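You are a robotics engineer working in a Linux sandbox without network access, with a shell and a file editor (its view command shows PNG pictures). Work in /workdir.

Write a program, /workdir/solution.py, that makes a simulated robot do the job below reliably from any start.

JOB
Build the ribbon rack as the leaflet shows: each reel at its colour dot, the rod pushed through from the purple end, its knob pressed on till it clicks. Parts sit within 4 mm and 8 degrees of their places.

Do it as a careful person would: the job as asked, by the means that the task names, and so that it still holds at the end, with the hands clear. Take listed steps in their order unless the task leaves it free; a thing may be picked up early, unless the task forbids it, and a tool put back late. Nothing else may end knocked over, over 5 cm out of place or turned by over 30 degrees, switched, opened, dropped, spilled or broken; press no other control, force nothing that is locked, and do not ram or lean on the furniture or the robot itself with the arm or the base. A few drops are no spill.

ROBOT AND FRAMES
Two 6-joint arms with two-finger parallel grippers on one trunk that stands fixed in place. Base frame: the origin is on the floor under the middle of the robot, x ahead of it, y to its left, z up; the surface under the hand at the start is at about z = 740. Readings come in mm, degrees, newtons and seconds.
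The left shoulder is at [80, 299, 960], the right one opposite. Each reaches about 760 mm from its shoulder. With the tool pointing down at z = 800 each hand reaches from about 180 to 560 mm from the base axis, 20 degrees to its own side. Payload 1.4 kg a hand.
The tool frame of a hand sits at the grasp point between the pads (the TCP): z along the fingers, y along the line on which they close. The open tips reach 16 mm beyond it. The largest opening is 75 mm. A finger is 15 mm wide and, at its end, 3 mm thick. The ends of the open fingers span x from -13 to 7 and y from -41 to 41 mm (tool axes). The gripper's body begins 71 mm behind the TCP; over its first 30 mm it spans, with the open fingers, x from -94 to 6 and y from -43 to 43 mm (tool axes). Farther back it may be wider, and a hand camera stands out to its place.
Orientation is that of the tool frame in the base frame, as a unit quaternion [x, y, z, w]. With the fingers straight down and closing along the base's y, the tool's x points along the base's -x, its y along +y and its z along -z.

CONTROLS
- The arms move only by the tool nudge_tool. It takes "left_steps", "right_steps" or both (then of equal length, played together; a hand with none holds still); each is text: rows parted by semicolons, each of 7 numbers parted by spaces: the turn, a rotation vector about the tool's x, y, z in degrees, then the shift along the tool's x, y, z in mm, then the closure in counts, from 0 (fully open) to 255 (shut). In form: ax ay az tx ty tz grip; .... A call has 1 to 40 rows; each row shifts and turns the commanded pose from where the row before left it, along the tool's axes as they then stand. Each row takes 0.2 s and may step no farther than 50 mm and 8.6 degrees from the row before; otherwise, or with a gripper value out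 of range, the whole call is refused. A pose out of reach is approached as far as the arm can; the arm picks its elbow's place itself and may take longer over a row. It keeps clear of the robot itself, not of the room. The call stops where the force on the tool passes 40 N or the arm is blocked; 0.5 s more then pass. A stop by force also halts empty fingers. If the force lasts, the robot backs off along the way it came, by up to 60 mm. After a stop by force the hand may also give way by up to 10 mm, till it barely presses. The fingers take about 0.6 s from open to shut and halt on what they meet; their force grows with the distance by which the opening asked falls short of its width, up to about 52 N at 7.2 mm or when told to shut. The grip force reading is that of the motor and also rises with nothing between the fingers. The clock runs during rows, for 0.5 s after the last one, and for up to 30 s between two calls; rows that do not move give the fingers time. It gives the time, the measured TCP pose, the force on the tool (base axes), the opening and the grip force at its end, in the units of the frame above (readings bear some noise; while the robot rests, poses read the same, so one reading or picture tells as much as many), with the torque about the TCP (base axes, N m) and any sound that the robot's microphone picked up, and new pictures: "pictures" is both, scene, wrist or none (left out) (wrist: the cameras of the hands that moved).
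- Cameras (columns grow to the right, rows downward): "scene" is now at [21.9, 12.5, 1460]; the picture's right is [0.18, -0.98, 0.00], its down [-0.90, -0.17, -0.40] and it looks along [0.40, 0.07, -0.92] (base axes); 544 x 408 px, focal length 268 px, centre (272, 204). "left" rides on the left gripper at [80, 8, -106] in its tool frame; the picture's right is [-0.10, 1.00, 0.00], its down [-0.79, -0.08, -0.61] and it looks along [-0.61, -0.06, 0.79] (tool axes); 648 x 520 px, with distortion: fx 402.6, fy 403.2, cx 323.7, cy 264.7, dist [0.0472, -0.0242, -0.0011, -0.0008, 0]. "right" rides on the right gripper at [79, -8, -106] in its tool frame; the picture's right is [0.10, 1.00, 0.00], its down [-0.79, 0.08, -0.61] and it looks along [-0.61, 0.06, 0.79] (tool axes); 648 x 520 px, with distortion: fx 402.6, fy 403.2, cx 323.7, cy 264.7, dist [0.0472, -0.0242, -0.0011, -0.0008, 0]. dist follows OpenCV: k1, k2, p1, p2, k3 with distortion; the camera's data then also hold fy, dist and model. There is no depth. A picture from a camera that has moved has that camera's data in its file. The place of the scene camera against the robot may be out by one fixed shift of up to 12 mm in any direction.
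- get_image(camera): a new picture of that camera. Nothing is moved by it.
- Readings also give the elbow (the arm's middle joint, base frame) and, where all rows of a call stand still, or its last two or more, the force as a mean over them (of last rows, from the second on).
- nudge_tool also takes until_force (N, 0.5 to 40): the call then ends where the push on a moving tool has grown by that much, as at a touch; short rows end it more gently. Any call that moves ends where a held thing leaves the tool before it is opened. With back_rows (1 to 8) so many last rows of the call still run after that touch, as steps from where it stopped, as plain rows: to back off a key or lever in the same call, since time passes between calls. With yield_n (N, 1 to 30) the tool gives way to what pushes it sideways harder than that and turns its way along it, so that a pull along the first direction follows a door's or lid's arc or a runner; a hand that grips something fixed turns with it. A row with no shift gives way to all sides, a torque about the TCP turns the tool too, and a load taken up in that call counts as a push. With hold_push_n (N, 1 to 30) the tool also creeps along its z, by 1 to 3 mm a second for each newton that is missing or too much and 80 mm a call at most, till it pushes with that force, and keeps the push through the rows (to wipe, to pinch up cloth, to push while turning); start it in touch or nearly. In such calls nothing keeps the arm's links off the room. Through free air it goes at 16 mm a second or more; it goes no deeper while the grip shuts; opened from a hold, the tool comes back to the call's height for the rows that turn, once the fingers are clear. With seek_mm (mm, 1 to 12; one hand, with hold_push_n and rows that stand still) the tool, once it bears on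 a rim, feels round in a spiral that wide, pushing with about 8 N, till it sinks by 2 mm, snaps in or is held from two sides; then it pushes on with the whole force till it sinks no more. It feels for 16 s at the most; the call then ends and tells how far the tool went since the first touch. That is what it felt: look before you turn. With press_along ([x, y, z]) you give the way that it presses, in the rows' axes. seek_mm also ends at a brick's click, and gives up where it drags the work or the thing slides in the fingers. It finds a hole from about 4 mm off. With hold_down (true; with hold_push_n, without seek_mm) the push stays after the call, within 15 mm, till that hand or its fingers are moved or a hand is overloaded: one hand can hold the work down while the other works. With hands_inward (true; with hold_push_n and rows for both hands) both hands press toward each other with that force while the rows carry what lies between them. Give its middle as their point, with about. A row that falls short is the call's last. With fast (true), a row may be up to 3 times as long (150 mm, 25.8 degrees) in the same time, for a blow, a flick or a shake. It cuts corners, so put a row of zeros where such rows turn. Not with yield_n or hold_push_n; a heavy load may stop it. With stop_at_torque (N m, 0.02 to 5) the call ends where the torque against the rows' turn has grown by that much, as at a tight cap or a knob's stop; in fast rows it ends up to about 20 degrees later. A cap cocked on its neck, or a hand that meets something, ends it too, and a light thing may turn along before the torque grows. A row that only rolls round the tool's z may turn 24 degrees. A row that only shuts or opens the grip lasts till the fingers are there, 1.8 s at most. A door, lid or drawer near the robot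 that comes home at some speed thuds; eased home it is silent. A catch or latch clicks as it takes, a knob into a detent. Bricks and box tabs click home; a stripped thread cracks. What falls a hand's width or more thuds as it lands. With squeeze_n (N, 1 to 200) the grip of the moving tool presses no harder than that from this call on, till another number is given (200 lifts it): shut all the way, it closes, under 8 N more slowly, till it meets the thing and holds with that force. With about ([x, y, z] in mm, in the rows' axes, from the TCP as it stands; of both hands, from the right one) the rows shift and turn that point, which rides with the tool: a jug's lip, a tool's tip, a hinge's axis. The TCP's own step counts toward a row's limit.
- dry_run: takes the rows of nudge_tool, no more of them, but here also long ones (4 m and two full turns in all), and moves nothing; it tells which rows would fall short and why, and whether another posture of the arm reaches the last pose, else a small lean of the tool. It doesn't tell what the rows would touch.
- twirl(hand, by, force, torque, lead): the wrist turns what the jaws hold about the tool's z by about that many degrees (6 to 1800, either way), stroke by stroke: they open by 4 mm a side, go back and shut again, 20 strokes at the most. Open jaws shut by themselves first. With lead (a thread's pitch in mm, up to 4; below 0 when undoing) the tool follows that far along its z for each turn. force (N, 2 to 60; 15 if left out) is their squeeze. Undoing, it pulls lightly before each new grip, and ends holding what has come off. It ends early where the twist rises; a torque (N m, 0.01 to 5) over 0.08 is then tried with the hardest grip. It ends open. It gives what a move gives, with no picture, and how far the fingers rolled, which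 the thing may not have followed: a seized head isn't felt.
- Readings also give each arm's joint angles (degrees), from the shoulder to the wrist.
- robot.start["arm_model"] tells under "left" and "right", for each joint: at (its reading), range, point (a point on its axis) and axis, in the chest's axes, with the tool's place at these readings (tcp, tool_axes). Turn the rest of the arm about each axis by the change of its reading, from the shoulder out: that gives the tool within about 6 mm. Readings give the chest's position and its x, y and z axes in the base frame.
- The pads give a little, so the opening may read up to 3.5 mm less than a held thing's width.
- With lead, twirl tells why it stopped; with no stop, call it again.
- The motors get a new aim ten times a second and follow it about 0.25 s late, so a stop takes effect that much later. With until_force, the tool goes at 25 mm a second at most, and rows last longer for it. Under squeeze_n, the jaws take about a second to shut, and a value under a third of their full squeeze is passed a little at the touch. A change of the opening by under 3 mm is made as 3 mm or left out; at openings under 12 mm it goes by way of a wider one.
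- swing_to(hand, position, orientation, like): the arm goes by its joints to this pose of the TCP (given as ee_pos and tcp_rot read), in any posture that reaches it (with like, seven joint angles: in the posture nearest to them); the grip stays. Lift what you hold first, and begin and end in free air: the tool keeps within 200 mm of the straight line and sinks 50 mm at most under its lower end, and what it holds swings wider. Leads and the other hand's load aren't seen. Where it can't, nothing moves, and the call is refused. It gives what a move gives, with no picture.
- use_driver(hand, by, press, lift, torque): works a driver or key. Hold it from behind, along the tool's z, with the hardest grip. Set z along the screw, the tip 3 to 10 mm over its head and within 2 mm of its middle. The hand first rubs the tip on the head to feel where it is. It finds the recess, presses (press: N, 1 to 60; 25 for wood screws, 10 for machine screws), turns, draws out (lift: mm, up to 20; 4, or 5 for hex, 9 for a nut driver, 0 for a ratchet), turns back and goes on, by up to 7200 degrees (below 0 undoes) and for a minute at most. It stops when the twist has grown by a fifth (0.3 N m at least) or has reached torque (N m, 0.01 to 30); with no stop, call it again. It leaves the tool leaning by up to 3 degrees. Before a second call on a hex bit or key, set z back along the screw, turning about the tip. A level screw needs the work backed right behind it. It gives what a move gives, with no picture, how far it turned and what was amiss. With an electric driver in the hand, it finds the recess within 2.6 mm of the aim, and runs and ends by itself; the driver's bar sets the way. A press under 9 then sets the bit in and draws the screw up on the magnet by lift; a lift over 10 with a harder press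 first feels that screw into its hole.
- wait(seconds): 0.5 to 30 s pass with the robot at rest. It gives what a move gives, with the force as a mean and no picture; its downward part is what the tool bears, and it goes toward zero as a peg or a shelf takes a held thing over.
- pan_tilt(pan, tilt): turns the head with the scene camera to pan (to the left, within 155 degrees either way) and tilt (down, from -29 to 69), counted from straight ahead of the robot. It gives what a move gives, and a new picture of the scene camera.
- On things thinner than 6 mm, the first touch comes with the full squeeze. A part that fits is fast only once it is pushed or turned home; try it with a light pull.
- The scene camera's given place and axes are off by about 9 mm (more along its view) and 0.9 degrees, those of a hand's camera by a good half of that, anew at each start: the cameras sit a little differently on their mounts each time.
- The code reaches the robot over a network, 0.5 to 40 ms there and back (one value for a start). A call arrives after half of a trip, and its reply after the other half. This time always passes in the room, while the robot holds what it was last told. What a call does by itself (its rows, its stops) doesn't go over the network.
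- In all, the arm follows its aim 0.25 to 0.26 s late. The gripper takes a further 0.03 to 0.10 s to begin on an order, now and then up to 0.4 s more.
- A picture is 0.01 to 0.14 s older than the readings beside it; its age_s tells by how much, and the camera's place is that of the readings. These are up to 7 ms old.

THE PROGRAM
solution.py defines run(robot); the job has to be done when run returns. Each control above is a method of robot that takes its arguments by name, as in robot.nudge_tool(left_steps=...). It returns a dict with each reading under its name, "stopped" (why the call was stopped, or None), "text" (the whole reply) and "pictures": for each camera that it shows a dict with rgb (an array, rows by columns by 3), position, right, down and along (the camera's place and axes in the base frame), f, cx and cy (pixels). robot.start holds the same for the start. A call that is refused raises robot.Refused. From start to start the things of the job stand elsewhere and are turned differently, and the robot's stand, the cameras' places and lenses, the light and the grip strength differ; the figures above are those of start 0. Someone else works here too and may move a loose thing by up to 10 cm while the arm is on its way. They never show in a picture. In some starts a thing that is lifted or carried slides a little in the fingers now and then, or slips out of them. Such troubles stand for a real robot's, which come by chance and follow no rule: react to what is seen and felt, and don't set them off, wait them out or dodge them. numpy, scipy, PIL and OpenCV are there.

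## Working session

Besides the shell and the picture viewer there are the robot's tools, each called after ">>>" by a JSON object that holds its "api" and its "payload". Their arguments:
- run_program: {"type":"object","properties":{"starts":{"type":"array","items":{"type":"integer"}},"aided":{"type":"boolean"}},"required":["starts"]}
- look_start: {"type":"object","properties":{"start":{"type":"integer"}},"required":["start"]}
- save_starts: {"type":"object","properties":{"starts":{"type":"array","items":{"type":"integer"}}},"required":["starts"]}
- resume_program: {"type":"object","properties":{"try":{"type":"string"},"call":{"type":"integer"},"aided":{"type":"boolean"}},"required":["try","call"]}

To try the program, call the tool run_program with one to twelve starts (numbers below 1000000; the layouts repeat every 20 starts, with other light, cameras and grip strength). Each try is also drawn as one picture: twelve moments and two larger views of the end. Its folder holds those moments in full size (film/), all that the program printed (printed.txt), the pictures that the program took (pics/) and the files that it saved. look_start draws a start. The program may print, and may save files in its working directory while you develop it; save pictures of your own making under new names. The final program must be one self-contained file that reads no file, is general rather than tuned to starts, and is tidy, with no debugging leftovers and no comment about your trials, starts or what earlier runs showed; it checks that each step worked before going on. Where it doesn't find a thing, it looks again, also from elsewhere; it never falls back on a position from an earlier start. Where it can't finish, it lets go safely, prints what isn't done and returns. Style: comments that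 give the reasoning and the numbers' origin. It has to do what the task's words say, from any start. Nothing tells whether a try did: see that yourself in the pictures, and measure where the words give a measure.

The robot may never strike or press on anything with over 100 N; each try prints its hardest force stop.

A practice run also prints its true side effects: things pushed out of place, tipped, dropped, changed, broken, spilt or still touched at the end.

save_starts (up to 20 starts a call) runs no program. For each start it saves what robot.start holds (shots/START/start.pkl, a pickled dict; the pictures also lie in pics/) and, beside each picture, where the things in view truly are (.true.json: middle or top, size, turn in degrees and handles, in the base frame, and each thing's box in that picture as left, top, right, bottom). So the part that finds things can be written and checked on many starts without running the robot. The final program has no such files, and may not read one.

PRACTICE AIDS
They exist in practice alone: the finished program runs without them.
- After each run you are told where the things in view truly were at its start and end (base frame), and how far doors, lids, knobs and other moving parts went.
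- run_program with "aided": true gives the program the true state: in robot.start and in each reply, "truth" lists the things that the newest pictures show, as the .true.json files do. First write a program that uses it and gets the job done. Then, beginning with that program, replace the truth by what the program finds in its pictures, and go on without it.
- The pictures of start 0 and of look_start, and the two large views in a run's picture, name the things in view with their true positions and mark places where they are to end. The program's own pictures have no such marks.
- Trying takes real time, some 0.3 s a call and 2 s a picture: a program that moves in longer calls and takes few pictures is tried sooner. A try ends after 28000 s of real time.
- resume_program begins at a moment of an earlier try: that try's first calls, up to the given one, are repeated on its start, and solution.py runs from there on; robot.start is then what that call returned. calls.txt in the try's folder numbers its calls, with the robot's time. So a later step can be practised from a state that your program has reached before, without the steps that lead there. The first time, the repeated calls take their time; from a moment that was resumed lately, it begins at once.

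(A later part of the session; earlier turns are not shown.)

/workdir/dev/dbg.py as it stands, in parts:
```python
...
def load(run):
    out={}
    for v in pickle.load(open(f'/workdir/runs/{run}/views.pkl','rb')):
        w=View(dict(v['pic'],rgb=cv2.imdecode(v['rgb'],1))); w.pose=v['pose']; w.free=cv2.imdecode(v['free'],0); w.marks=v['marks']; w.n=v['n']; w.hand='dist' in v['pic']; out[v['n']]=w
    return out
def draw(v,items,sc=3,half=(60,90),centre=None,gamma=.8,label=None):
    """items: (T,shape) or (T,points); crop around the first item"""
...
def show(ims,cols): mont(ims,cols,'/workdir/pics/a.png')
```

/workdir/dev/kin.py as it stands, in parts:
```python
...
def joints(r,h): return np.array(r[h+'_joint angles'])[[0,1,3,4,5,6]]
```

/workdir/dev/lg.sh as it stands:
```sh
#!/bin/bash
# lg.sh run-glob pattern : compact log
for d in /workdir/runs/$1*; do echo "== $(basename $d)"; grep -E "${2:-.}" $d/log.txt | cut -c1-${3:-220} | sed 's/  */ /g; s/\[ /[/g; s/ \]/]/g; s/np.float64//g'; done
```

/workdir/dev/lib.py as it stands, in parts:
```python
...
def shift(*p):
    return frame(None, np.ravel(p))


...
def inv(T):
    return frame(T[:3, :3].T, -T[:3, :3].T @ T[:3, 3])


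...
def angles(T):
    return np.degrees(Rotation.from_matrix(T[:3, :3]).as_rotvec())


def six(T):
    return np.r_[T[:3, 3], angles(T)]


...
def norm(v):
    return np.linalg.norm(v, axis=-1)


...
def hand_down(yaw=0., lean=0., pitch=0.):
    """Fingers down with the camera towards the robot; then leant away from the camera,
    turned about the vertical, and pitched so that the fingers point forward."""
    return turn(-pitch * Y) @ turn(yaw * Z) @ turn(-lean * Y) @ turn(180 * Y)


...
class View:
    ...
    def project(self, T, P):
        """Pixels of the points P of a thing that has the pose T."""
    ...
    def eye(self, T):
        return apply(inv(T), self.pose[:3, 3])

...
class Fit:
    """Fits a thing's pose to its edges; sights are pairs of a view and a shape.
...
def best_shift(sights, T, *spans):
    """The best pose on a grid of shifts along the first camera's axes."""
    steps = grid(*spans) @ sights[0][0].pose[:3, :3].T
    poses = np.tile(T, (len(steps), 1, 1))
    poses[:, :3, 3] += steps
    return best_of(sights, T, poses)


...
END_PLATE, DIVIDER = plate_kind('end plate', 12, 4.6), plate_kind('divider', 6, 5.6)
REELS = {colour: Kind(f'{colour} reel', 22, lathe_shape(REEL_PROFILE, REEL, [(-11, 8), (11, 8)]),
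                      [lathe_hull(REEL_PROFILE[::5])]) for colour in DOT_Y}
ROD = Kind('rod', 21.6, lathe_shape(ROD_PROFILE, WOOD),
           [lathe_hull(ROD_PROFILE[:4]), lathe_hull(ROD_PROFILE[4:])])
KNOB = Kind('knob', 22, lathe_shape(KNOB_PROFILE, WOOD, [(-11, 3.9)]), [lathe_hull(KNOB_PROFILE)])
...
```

```bash
cd /workdir; dev/lg.sh 014 . 230 | grep -v "^ *File\|^  \|~~" | head -60; python dev/v.py 014_start0
```

```text
== 014_start0
[367] ROD
[367] pitch 0 up 6.0
[371] refine rod [-2.35 -1.81 -0.95 0.24 -0. 0.07] 117 0.91 [0.18 1.17 0.63 0.31 0.01 0.12]
[375] took rod 20.4 [0.6 0.45 -0.85 0.15 -0.4 -0.22]
[380] grip rod [0.15 2.17 -0.58 -0.58 0. -0.23] 64 0.96 [0.16 1.14 0.45 0.49 0.2 0.25]
[382] base [0.81 1.49 -0.83 0.36 -0.11 0.04] 196 0.82 [0.38 0.82 1. 0.27 0.44 0.25]
[383] base [-3.55 -1.71 -1.33 -0.07 0.25 0.25] 98 0.82 [0.81 4.15 0.95 0.44 0.44 0.45]
[389] base [-0.41 1.44 -0.05 -0.1 0.25 0.13] 95 0.83 [0.65 2.97 0.68 0.38 0.41 0.41]
[394] aimed [0.72 -9.81 -0.21 0.51 0.3 0.5]
[396] base [4.43 1.5 0.2 0.51 -0.24 -0.61] 194 0.82 [0.37 0.82 0.98 0.28 0.44 0.25]
[396] rod [1.65 -178.78 -0.91 0.63 0.9 1.17] base moved [-0.35 -0.21 -0.38 -0.02 0.37 -0.27] [-0.1 -0.1 -0.6]
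[398] base [4.81 1.73 0.7 0.57 -0.29 -0.4] 196 0.82 [0.38 0.79 0.95 0.26 0.43 0.25]
[398] rod [0.11 -149.92 1.93 0.13 -0.03 -0.12] base moved [0.03 0.01 0.13 0.04 0.32 -0.06] [1.4 0. -0.6]
[400] base [4.68 1.91 0.55 0.6 -0.4 -0.4] 195 0.82 [0.38 0.8 0.97 0.27 0.43 0.25]
[400] rod [1.19 -121.77 -0.05 0.24 -0.01 -0.28] base moved [-0.1 0.18 -0.04 0.07 0.21 -0.06] [-0.3 -0.7 1.]
[402] base [4.76 1.92 0.62 0.55 -0.44 -0.36] 199 0.84 [0.38 0.84 0.99 0.27 0.43 0.25]
[402] rod [1.41 -92.52 0.18 0.22 0.02 -0.12] base moved [-0.02 0.19 0.03 0.02 0.17 -0.03] [-1.1 -0.2 -0.9]
[404] base [4.74 1.72 0.51 0.55 -0.48 -0.34] 198 0.83 [0.37 0.81 0.97 0.27 0.44 0.25]
[404] rod [1.84 -63.85 0.5 0.05 -0.25 -0.07] base moved [-0.04 -0.01 -0.08 0.03 0.13 -0.] [0.4 -0.3 0.]
[406] base [5.08 1.58 0.04 0.34 -0.48 -0.41] 197 0.82 [0.38 0.84 1. 0.27 0.44 0.27]
[406] rod [2.3 -38.53 -0.07 -0.33 0.32 -0.8] base moved [0.31 -0.15 -0.54 -0.19 0.12 -0.07] [-2. -5.7 6.3]
[408] base [6.26 1.06 -0.16 0.17 -1.81 0.09] 172 0.79 [0.34 0.9 1.16 0.33 0.46 0.22]
[408] rod [2.52 -12.29 0.28 -0.74 0.55 -0.95] base moved [1.51 -0.71 -0.85 -0.37 -1.21 0.42] [-1.5 -3.5 3.]
[410] base [5. 1.45 0.26 0.35 -0.33 -0.28] 177 0.8 [0.37 0.84 1.07 0.31 0.44 0.23]
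[410] rod [0.99 -3.3 0.46 -0.78 1.22 -0.88] base moved [0.22 -0.29 -0.31 -0.18 0.27 0.06] [-0.3 -3.9 3.7]
[412] base [4.18 2.75 1.86 0.87 -1.01 -0.16] 179 0.81 [0.36 0.85 1.06 0.32 0.44 0.23]
[412] rod [-0.16 -2.48 0.84 -0.51 0.89 -0.66] base moved [-0.59 1.01 1.22 0.34 -0.4 0.18] [-0.9 -2.3 4.6]
[414] base [4.8 1.41 0.39 0.37 -0.44 -0.35] 181 0.81 [0.37 0.85 1.07 0.32 0.44 0.24]
[414] rod [0.18 -2.81 0.24 -0.67 1. -0.54] base moved [0.02 -0.32 -0.19 -0.16 0.16 -0.01] [-0.8 -2.7 4.7]
[416] base [4.58 1.64 0.39 0.46 -0.46 -0.48] 180 0.81 [0.37 0.84 1.06 0.31 0.46 0.26]
[416] rod [0.01 -2.48 0.01 -0.55 0.8 -0.51] base moved [-0.2 -0.08 -0.2 -0.06 0.15 -0.14] [-0.4 -3.3 4.7]
[418] base [4.76 2.46 1.7 0.87 -1.04 -0.07] 172 0.78 [0.34 0.84 1.04 0.31 0.44 0.24]
[418] rod [0.27 -2.11 0.22 -0.43 0.73 -0.5] base moved [-0. 0.71 1.05 0.34 -0.44 0.26] [-0.8 -2.4 5.6]
[420] base [4.66 1.41 0. 0.36 -0.32 -0.55] 173 0.78 [0.36 0.82 1.03 0.3 0.47 0.26]
[420] rod [0.43 -2.08 0.21 -0.46 0.65 -0.46] base moved [-0.12 -0.3 -0.57 -0.17 0.28 -0.21] [0.2 -1.9 4.2]
[421] KNOB
[421] pitch 0 up 7.769781887329941
[425] refine knob [-1.01 2.54 -0.45 0.01 -0. 0.26] 22 0.48 [0.32 1.26 0.89 0.5 0.01 1.67]
[425] Traceback (most recent call last):
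 try: _run(_Robot(robot))
 job.thread_rod(); job.press_knob()
 self.take_round(arm, part, 4.5, (0, 10, 35))
 self.take(arm, part, shift(0, y, up) @ aspect, 5, aside)
 self.refine(arm, part)
 raise Trouble(f'the {part.kind.name} is not where it was')
<run_path>.Trouble: the knob is not where it was
[371, 380, 382, 383, 389, 396, 398, 400, 402, 404, 406, 408, 410, 412, 414, 416, 418, 420, 425]
```

```bash
cd /workdir; python dev/v.py 014_start0 3 2 404r:190,170,460,400 408r:190,170,460,400 420r:190,170,460,400 389:200,130,470,360 425:200,150,470,380 425r:200,150,470,380
```

```text
(no output)
```

View /workdir/pics/a.png

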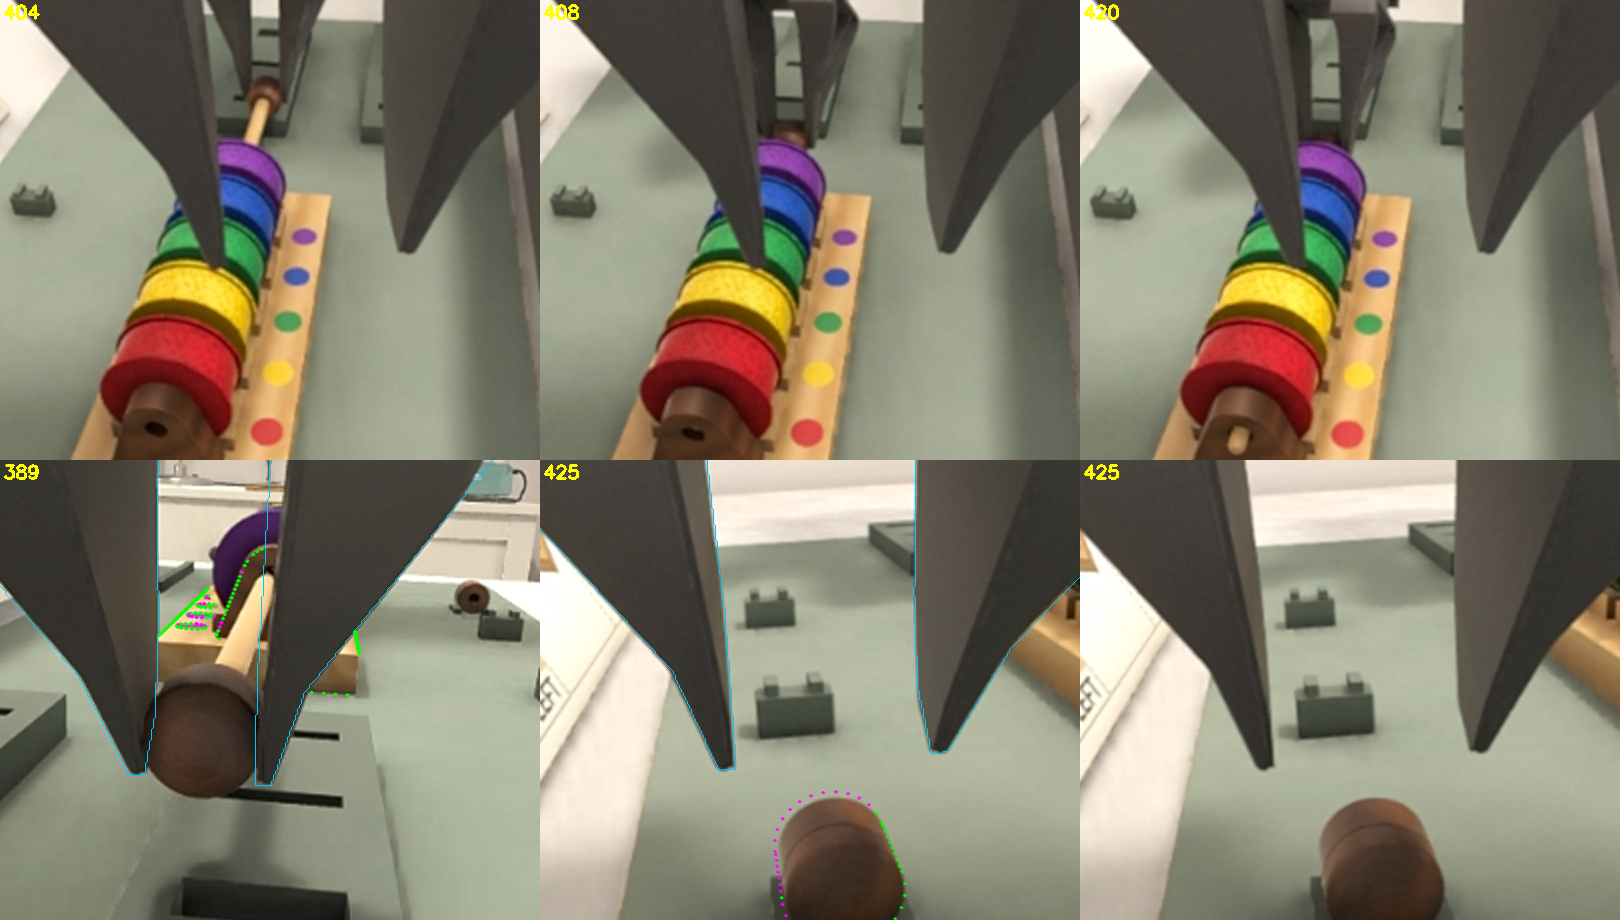

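```bash
cd /workdir; python - <<'E'
import json,glob
d=json.load(open(glob.glob('shots/0/pics/*scene*.true.json')[0]))
d=d if isinstance(d,list) else d.get('things',d)
for t in d:
    if any(k in t['name'] for k in('knob','rod')): print({k:v for k,v in t.items() if k!='box'})
E
cat > dev/t30.py <<'E'
from dbg import *
V=load('014_start0'); W=load('013_start0'); W1=load('013_start1')
K=shift(443,193,759); ims=[]
for v,K in((V[425],V[425].marks[-1][2]),(W[35],K),(W1[35],shift(543,243,759)),(V[389],K)):
    c=v.project(K,np.zeros((1,3)))[0]; d=norm(v.eye(K)); h=403*20/d; sc=max(2,int(200/h))
    ims.append(cv2.resize(draw(v,[],sc=sc,half=(h,h),centre=c,gamma=.6),(400,400)))
for v in (V[371],):
    T=v.marks[-1][2]@shift(0,-93,0); c=v.project(T,np.zeros((1,3)))[0]; h=403*20/norm(v.eye(T)); sc=max(2,int(200/h))
    ims.append(cv2.resize(draw(v,[],sc=sc,half=(h,h),centre=c,gamma=.6),(400,400)))
    ims.append(cv2.resize(draw(v,[(v.marks[-1][2],ROD.shape)],sc=sc,half=(h,h),centre=c,gamma=.6),(400,400)))
v=W[30]; T=shift(443,7,766)@shift(0,-93,0); c=v.project(T,np.zeros((1,3)))[0]; h=403*24/norm(v.eye(T)); sc=max(2,int(200/h))
ims.append(cv2.resize(draw(v,[],sc=sc,half=(h,h),centre=c,gamma=.6),(400,400)))
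T=shift(443,7,766)@shift(0,93,0); v=W[35]; c=v.project(T,np.zeros((1,3)))[0]
ims.append(cv2.resize(draw(v,[],sc=sc,half=(h,h),centre=c,gamma=.8),(400,400)))
show(ims,4)
E
python dev/t30.py
```

```text
{'name': 'rack rod', 'centre': [443.0, 7.0, 766.0], 'size': [22.0, 22.0, 208.0], 'yaw': 0.0, 'tilt': 90, 'foot_top_z': [753.0, 779.0]}
{'name': 'end knob', 'centre': [443.0, 193.0, 759.0], 'size': [22.0, 22.0, 22.0], 'yaw': -93.0, 'tilt': 90, 'foot_top_z': [748.0, 770.0]}
```

View /workdir/pics/a.png

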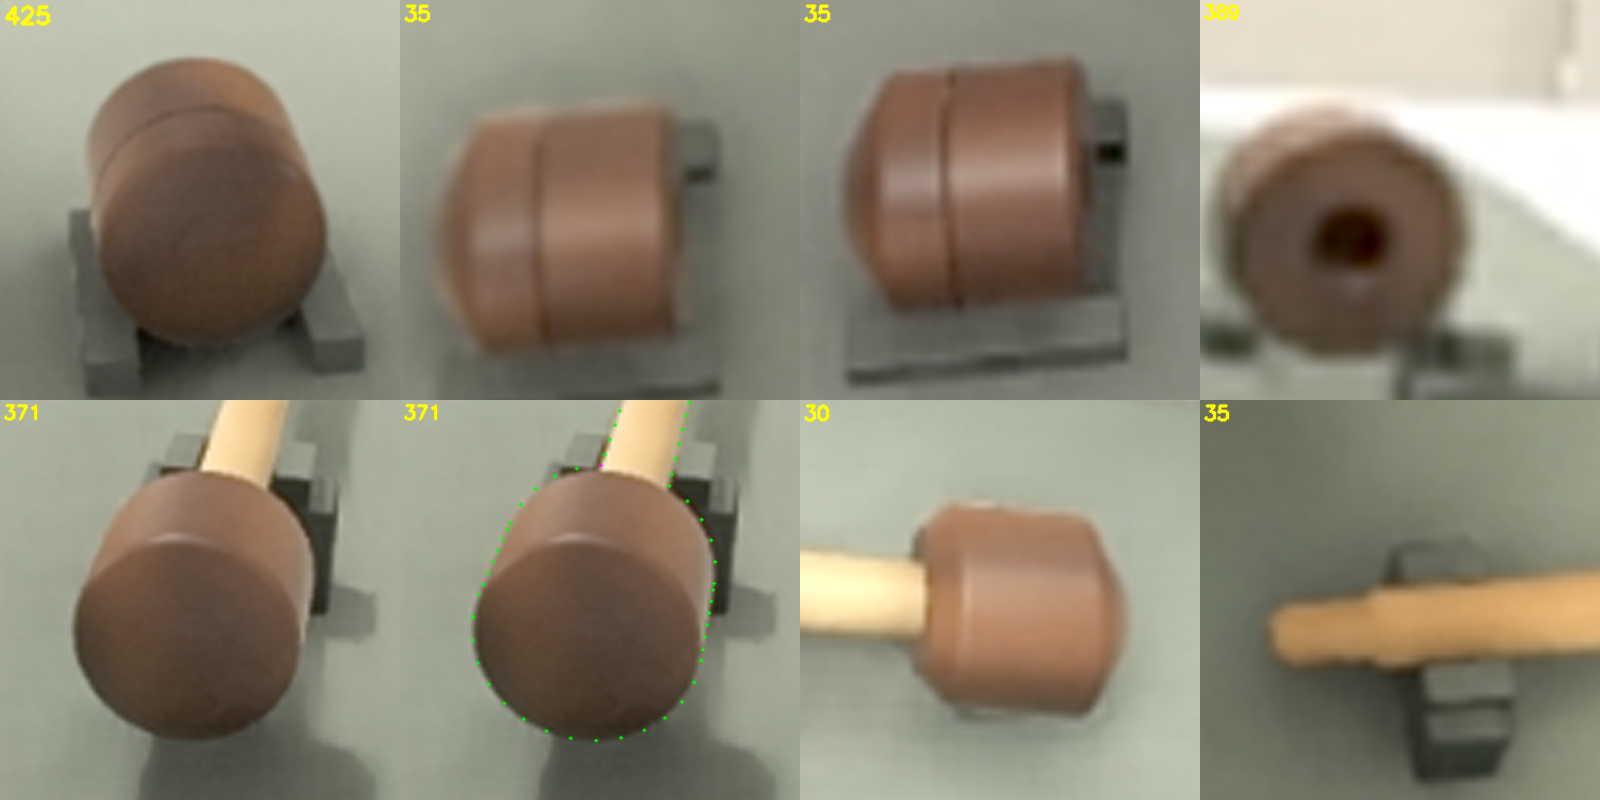

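```bash
cd /workdir; cat > dev/t30.py <<'E'
from dbg import *
V=load('014_start0'); ims=[]
for n,K,kind,off in((425,shift(443,193,759),KNOB,0),(371,shift(443,7,766),ROD,-93)):
  v=V[n]
  for sp in (1,2,5):
    g=best_shift([(v,kind.shape)],K,(8,.8),(8,.8),(0,1))
    f=Fit([(v,kind.shape)],g,(5,5,sp,.5,.01,3),(6,3,2),K); print(n,sp,six(inv(K)@f.pose),f.count,round(f.share,2),f.error)
  c=v.project(f.pose,[[0,off,0]])[0]; ims.append(draw(v,[(f.pose,kind.shape)],sc=5,half=(55,55),centre=c))
show(ims,2)
E
python dev/t30.py
```

```text
425 1 [-1.01  2.54 -0.45  0.01 -0.    0.26] 22 0.48 [0.32 1.26 0.89 0.5  0.01 1.67]
425 2 [-1.9  -1.09 -3.33  0.05  0.   -0.37] 44 0.96 [0.21 1.13 0.72 0.5  0.01 1.19]
425 5 [-2.09 -2.12 -4.01  0.02 -0.   -0.13] 44 0.96 [0.19 1.09 0.67 0.5  0.01 1.08]
371 1 [-2.35 -1.81 -0.95  0.24 -0.    0.07] 117 0.91 [0.18 1.17 0.63 0.31 0.01 0.12]
371 2 [-2.7  -0.57 -2.5  -0.16  0.    0.15] 124 0.97 [0.19 1.22 0.7  0.31 0.01 0.11]
371 5 [-2.87  0.05 -3.18 -0.33  0.    0.19] 128 1.0 [0.18 1.25 0.64 0.24 0.01 0.1 ]
```

View /workdir/pics/a.png

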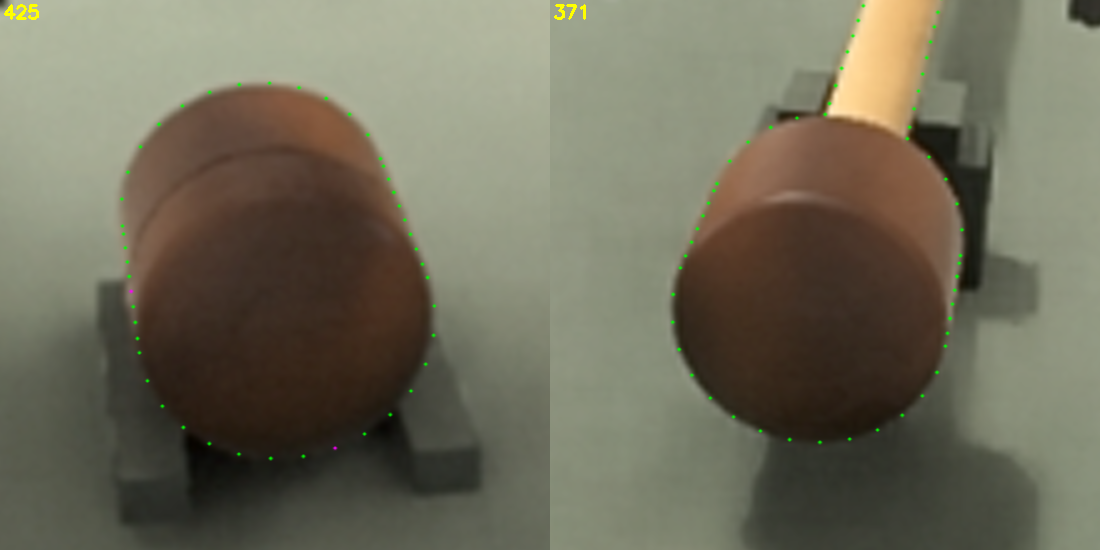

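```bash
cd /workdir; python - <<'E'
import json,glob
d=json.load(open(glob.glob('shots/0/pics/*scene*.true.json')[0]))
d=d if isinstance(d,list) else d.get('things',d)
seen=set()
for t in d:
    if t['name'] not in seen: seen.add(t['name']); print({k:v for k,v in t.items() if k!='box'})
E
dev/lg.sh 013_start0 "took|grip" 150
cat > dev/t30.py <<'E'
from dbg import *
V=load('013_start0'); ims=[]
for n,K,kind in((230,shift(238,265,776),REELS['red']),(280,shift(238,315,776),REELS['red']),(323,shift(238,215,776),REELS['red']),(39,shift(228,-220,764),END_PLATE),(78,shift(328,-270,764),END_PLATE),(133,shift(228,-270,764),DIVIDER)):
  v=V[n]
  for sp in (1,6):
    g=best_shift([(v,kind.seen)],K,(8,.8),(8,.8),(0,1) if sp==1 else (8,2))
    f=Fit([(v,kind.seen)],g,(5,5,sp,.5,.01 if kind.round else .5,3),(6,3,2),K); print(n,sp,six(inv(K)@f.pose),f.count,round(f.share,2),f.error)
  ims.append(draw(v,[(f.pose,kind.seen)],sc=2.5,half=(90,100)))
show(ims,3)
E
python dev/t30.py
```

```text
{'name': 'rack divider', 'centre': [228.0, -170.0, 777.0], 'size': [6.0, 46.0, 54.0], 'yaw': -90.0, 'tilt': 0, 'foot_top_z': [750.0, 804.0]}
{'name': 'end plate', 'centre': [228.0, -220.0, 777.0], 'size': [12.0, 46.0, 54.0], 'yaw': -90.0, 'tilt': 0, 'foot_top_z': [750.0, 804.0]}
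{'name': 'ribbon reel', 'centre': [238.0, 265.0, 776.0], 'size': [54.0, 54.0, 22.0], 'yaw': 179.0, 'tilt': 90, 'foot_top_z': [749.0, 803.0]}
{'name': 'rack rod', 'centre': [443.0, 7.0, 766.0], 'size': [22.0, 22.0, 208.0], 'yaw': 0.0, 'tilt': 90, 'foot_top_z': [753.0, 779.0]}
{'name': 'end knob', 'centre': [443.0, 193.0, 759.0], 'size': [22.0, 22.0, 22.0], 'yaw': -93.0, 'tilt': 90, 'foot_top_z': [748.0, 770.0]}
{'name': 'rack base', 'centre': [309.0, 35.0, 761.0], 'size': [200.0, 88.0, 27.0], 'yaw': -90.0, 'tilt': 0, 'foot_top_z': [748.0, 775.0]}
{'name': 'ribbon project board', 'centre': [323.0, 20.0, 753.0], 'size': [700.0, 330.0, 26.0], 'yaw': -90.0, 'tilt': 0, 'foot_top_z': [740.0, 766.0]}
{'name': 'leaflet', 'centre': [614.0, 42.0, 873.0], 'size': [420.0, 193.0, 265.0], 'yaw': -92.0, 'tilt': 0, 'foot_top_z': [740.0, 1005.0]}
== 013_start0
[45] took end plate 11.8 [0.88 0.19 0.51 0.11 -0.7 0.03]
[51] grip end plate [-1.15 -0.07 -0.97 -0.02 -0.74 0.03] 66 0.72 [0.52 0.14 0.4 0.18 1.45 0.2]
[81] took end plate 11.8 [-0.48 -0.32 0.43 0.12 0.08 0.]
[87] grip end plate [-0.8 0.01 -2.89 0.02 -0.38 0.02] 76 0.72 [0.45 0.15 0.35 0.18 1.21 0.2]
[108] took divider 5.7 [0.12 -0.3 -0.29 -0.03 0.1 0.06]
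[114] grip divider [-0.96 -0.05 -0.06 -0.02 -0.18 0.] 51 0.59 [0.68 0.17 0.49 0.18 1.64 0.2]
[138] took divider 5.7 [-0.05 0.24 -0.53 -0.16 -0.57 0.06]
[144] grip divider [-0.5 -0.08 -0.28 -0.03 0. 0.01] 53 0.58 [0.62 0.16 0.47 0.18 1.66 0.2]
[175] took divider 5.7 [2.18 0.65 0.72 -0.12 -0.26 -0.07]
[181] grip divider [-1.3 -0.04 -1.05 -0.01 -0.28 0.01] 60 0.67 [0.66 0.16 0.48 0.18 1.54 0.2]
[204] took divider 5.7 [0.77 0.23 0.19 -0.19 -0.06 0.1]
[210] grip divider [-1.17 -0.02 -1.54 0. -0.46 0.02] 68 0.78 [0.62 0.16 0.47 0.18 1.46 0.2]
[234] took red reel 21.4 [-0.24 1.16 0.6 0.26 0.26 0.55]
[238] grip red reel [1.16 0.02 -4.88 0.01 -0. 0.01] 27 0.47 [0.42 0.16 0.71 0.2 0.01 0.19]
[258] took yellow reel 21.4 [0.04 0.05 0.02 0.42 0.29 0.]
[262] grip yellow reel [-0.23 0.03 -2.22 0.05 -0. 0.02] 55 0.96 [0.38 0.13 0.65 0.19 0.01 0.18]
[283] took green reel 21.4 [1.08 -0.19 1.63 0.02 -0.59 0.09]
[287] grip green reel [-0.41 0.04 -2.78 0.05 -0. -0.] 42 0.75 [0.41 0.15 0.78 0.19 0.01 0.19]
[304] took blue reel 21.4 [0.61 -0.04 0.48 -0.06 0.28 -0.41]
[308] grip blue reel [0.22 0.02 -2.23 0.01 0. -0.02] 45 0.8 [0.37 0.13 0.79 0.18 0.01 0.18]
[327] took purple reel 21.4 [1.25 -0.04 0.3 -0.05 -0.12 0.04]
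[331] grip purple reel [0.35 0.02 -3.4 0.02 0. -0.] 35 0.62 [0.38 0.16 0.78 0.19 0.01 0.19]
[377] took rod 20.4 [0.77 1.13 -0.79 0.25 -0.88 -0.12]
[382] grip rod [0.04 2.64 -0.97 0.38 -0. 0.] 15 0.21 [0.19 1.58 0.64 3.32 0.2 0.2]
 self.check_grip(arm, [arm.look()], -93 * Y)
 File "solution.py", line 954, in check_grip
230 1 [-4.33  3.35 -0.46  0.24 -0.   -0.03] 59 0.69 [0.32 0.19 0.86 0.42 0.01 0.43]
230 6 [-3.48  3.56 -4.16  0.18  0.   -0.4 ] 84 0.93 [0.35 0.15 0.86 0.37 0.01 0.34]
280 1 [-4.76  2.3  -0.36  0.08  0.   -0.1 ] 53 0.63 [0.29 0.21 0.88 0.41 0.01 0.5 ]
280 6 [-3.84  2.56 -4.26  0.07  0.   -0.39] 79 0.88 [0.36 0.18 0.94 0.39 0.01 0.39]
323 1 [-3.14  1.47 -0.35  0.    0.   -0.61] 45 0.5 [0.29 0.29 0.88 0.44 0.01 0.68]
323 6 [-2.28  1.74 -4.02  0.06  0.   -0.14] 71 0.79 [0.36 0.19 0.9  0.41 0.01 0.41]
39 1 [-4.79 -2.1  -0.2  -0.21 -0.01 -1.77] 58 0.81 [0.45 0.18 0.95 0.4  0.5  0.49]
39 6 [-2.71 -2.51 -5.69 -0.3   0.01 -1.19] 63 0.88 [1.25 0.21 3.22 0.39 0.5  0.58]
78 1 [-5.72 -4.13 -0.15 -0.09  0.   -0.77] 56 0.78 [0.36 0.18 0.99 0.4  0.5  0.58]
78 6 [-4.09 -4.51 -5.85 -0.11 -0.01 -0.16] 63 0.88 [0.75 0.22 2.39 0.41 0.5  0.59]
133 1 [-6.86 -2.35 -0.26 -0.05 -0.03 -0.11] 66 1.0 [0.44 0.15 0.97 0.32 0.5  0.41]
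133 6 [-6.03 -2.43 -3.12  0.06 -0.01  0.16] 66 1.0 [0.8  0.16 2.36 0.32 0.49 0.43]
```

View /workdir/pics/a.png

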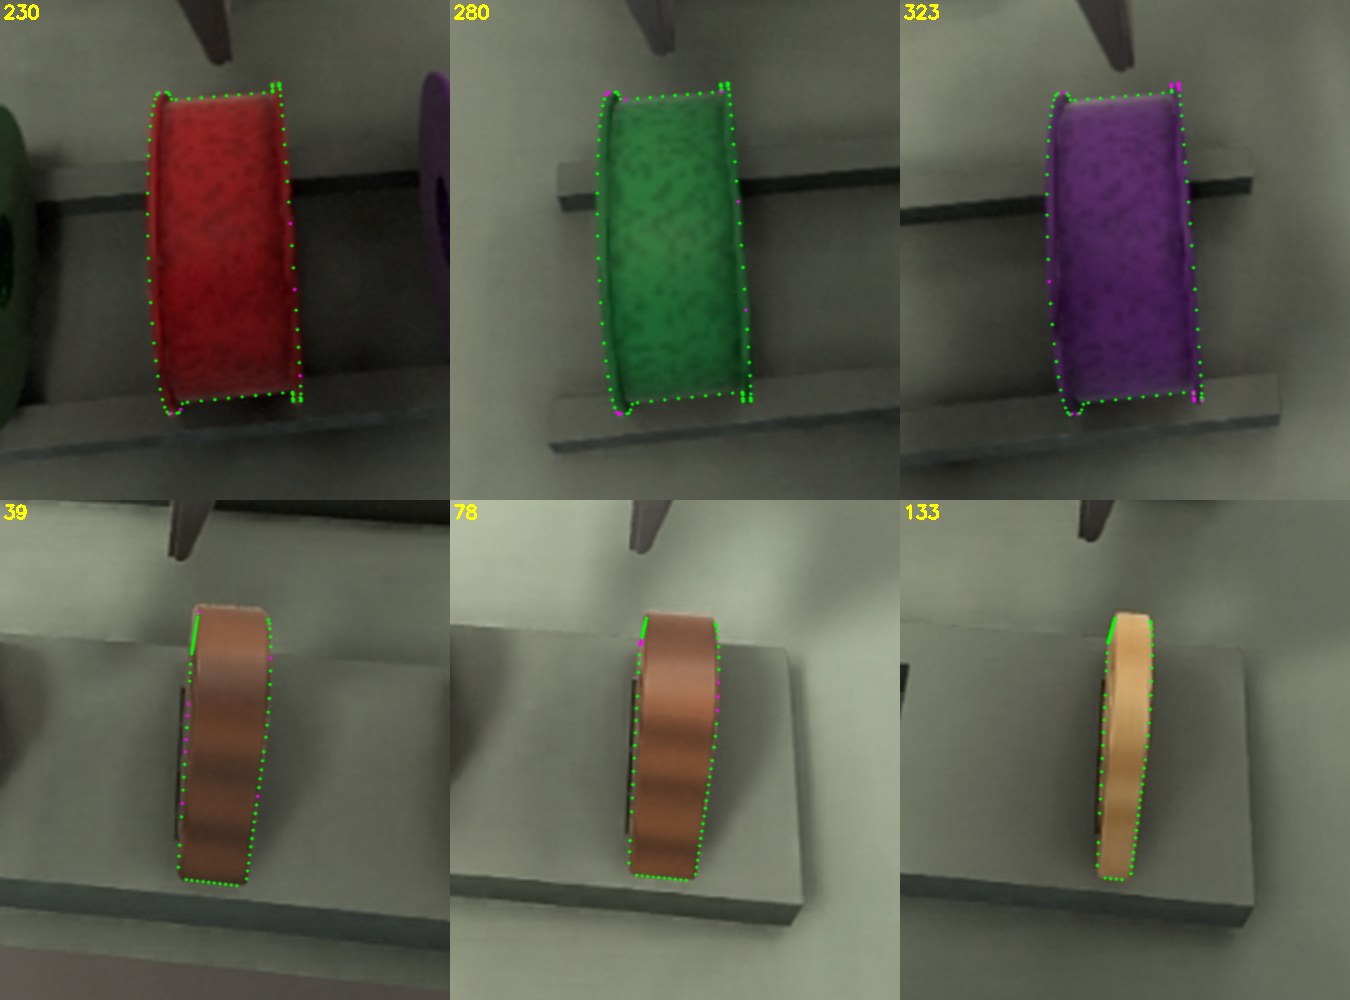

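```bash
cd /workdir; python - <<'E'
import pickle,numpy as np,sys
sys.path.insert(0,'dev')
from lib import *
np.set_printoptions(suppress=True,precision=2,linewidth=200)
J=pickle.load(open('runs/014_start0/joints.pkl','rb'))
for j in J:
    if j['side']=='right' and 384<j['n']<422: print(j['n'],j['T'][:3,3],angles(j['T']@inv(hand_down(90,35))),'lead',j['aims'][-1]-j['q'],'W',j['W'])
E
cat > dev/t30.py <<'E'
from dbg import *
V=load('014_start0'); ims=[]
for n in (396,400,402,404,406,408,410,420):
    v=V[n]; B=[m for m in v.marks if len(m[0])>100][-1][2]
    if n<405: c=v.project(B,[[4,-110,28]])[0]
    else: c=v.project(B,[[4,75,20]])[0]
    ims.append(draw(v,[],sc=4,half=(50,55),centre=c,gamma=.7))
show(ims,4)
E
python dev/t30.py
```

```text
385 [ 312.54 -265.71  797.86] [0.79 0.79 1.08] lead [ 0.09  0.21 -0.5   0.26 -0.13  0.34] W [-1.1  -0.9  -0.4  -0.03 -0.01  0.01]
386 [ 312.42 -265.76  798.1 ] [0.79 1.04 0.93] lead [-0.06  0.16 -0.37  0.14 -0.1   0.32] W [ 0.1   0.    0.7   0.02 -0.04 -0.04]
387 [ 312.64 -265.79  798.17] [0.77 1.03 0.78] lead [-0.01  0.27 -0.55  0.48 -0.09  0.14] W [ 0.    0.4  -0.3   0.01 -0.01  0.  ]
388 [ 312.92 -265.76  798.12] [0.79 0.77 1.24] lead [ 0.08  0.19 -0.51  0.31 -0.09 -0.32] W [ 0.3  -0.1  -0.2  -0.03  0.02  0.01]
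390 [ 312.88 -266.53  798.2 ] [0.84 1.03 1.08] lead [ 0.19  0.04 -0.29  0.01 -0.08  0.66] W [-0.4   0.4   1.2  -0.03 -0.01 -0.01]
391 [ 312.96 -266.62  798.2 ] [0.83 1.02 1.07] lead [-0.03  0.22 -0.52  0.38 -0.1   0.47] W [-0.8   0.5   0.1  -0.03  0.   -0.02]
392 [ 313.17 -266.68  798.29] [0.81 0.98 1.07] lead [-0.05  0.25 -0.52  0.39 -0.11 -0.04] W [-0.1   0.5   0.3  -0.01  0.01 -0.04]
393 [ 313.16 -266.68  798.3 ] [0.81 1.   1.05] lead [-0.04  0.23 -0.53  0.37 -0.09 -0.06] W [-1.2   0.2   0.7  -0.02  0.03  0.  ]
394 [ 313.89 -266.8   798.48] [0.78 0.8  1.11] lead [-0.11  0.27 -0.5   0.46 -0.11 -0.44] W [-0.3   0.3  -0.1   0.03 -0.02  0.  ]
395 [ 315.04 -249.34  798.43] [0.9  1.41 1.77] lead [ 0.56  0.25 -0.54 -0.1  -0.58  0.43] W [-0.1  -0.1  -0.6  -0.06 -0.03  0.03]
397 [ 309.62 -220.67  801.82] [0.37 0.83 0.22] lead [ 0.69 -0.23  0.09 -0.5   0.52  0.72] W [ 1.4   0.   -0.6   0.03  0.04  0.01]
399 [ 310.3  -192.58  799.47] [ 0.52  1.17 -0.01] lead [ 0.91  0.88 -0.07  0.12  0.64  0.73] W [-0.3  -0.7   1.    0.12  0.03 -0.01]
401 [ 310.62 -163.18  799.35] [0.58 1.41 0.09] lead [ 0.62  0.8  -0.93  0.07  0.63  0.59] W [-1.1  -0.2  -0.9  -0.01 -0.01 -0.02]
403 [ 311.13 -134.32  799.86] [0.43 1.3  0.12] lead [ 0.61  1.05 -1.    0.05  0.4   0.7 ] W [ 0.4  -0.3   0.   -0.01  0.   -0.01]
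405 [ 310.44 -108.96  799.81] [ 0.06  1.99 -0.61] lead [ 1.11  1.26 -1.08 -0.63  0.22  0.42] W [-2.   -5.7   6.3   0.2   0.    0.12]
407 [310.71 -82.68 800.7 ] [-0.53  2.35 -0.82] lead [ 0.73  1.27 -0.59 -1.34 -0.12 -0.03] W [-1.5  -3.5   3.   -0.01 -0.02  0.04]
409 [310.94 -74.14 800.83] [-0.93  1.82 -0.33] lead [ 0.91  1.19 -0.3  -2.16  0.29  0.02] W [-0.3  -3.9   3.7   0.    0.04  0.01]
411 [310.62 -73.53 800.72] [-0.83  1.75 -0.06] lead [ 0.8   1.4   0.32 -1.47 -0.61 -0.78] W [-0.9  -2.3   4.6   0.05  0.04 -0.02]
413 [310.67 -73.02 801.01] [-0.65  1.46  0.24] lead [ 0.93  0.35  0.63 -1.86 -0.6  -0.53] W [-0.8  -2.7   4.7   0.    0.06 -0.02]
415 [310.64 -72.93 800.66] [-0.69  1.42  0.26] lead [ 0.82  1.21  0.37 -1.39 -0.15 -0.56] W [-0.4  -3.3   4.7   0.06  0.03  0.  ]
417 [310.52 -72.64 800.58] [-0.64  1.51  0.13] lead [ 0.83  1.2   0.34 -1.22 -0.06  0.26] W [-0.8  -2.4   5.6   0.04 -0.01  0.03]
419 [310.96 -72.08 801.04] [-0.33  1.    0.44] lead [ 0.81  0.45  0.36 -1.21 -0.62 -0.52] W [ 0.2  -1.9   4.2   0.05  0.02 -0.02]
421 [310.87 -72.15 801.07] [-0.35  1.02  0.47] lead [ 0.05  0.23 -0.51  0.3  -0.09  0.01] W [-0.6  -1.6   2.5   0.03  0.02  0.03]
```

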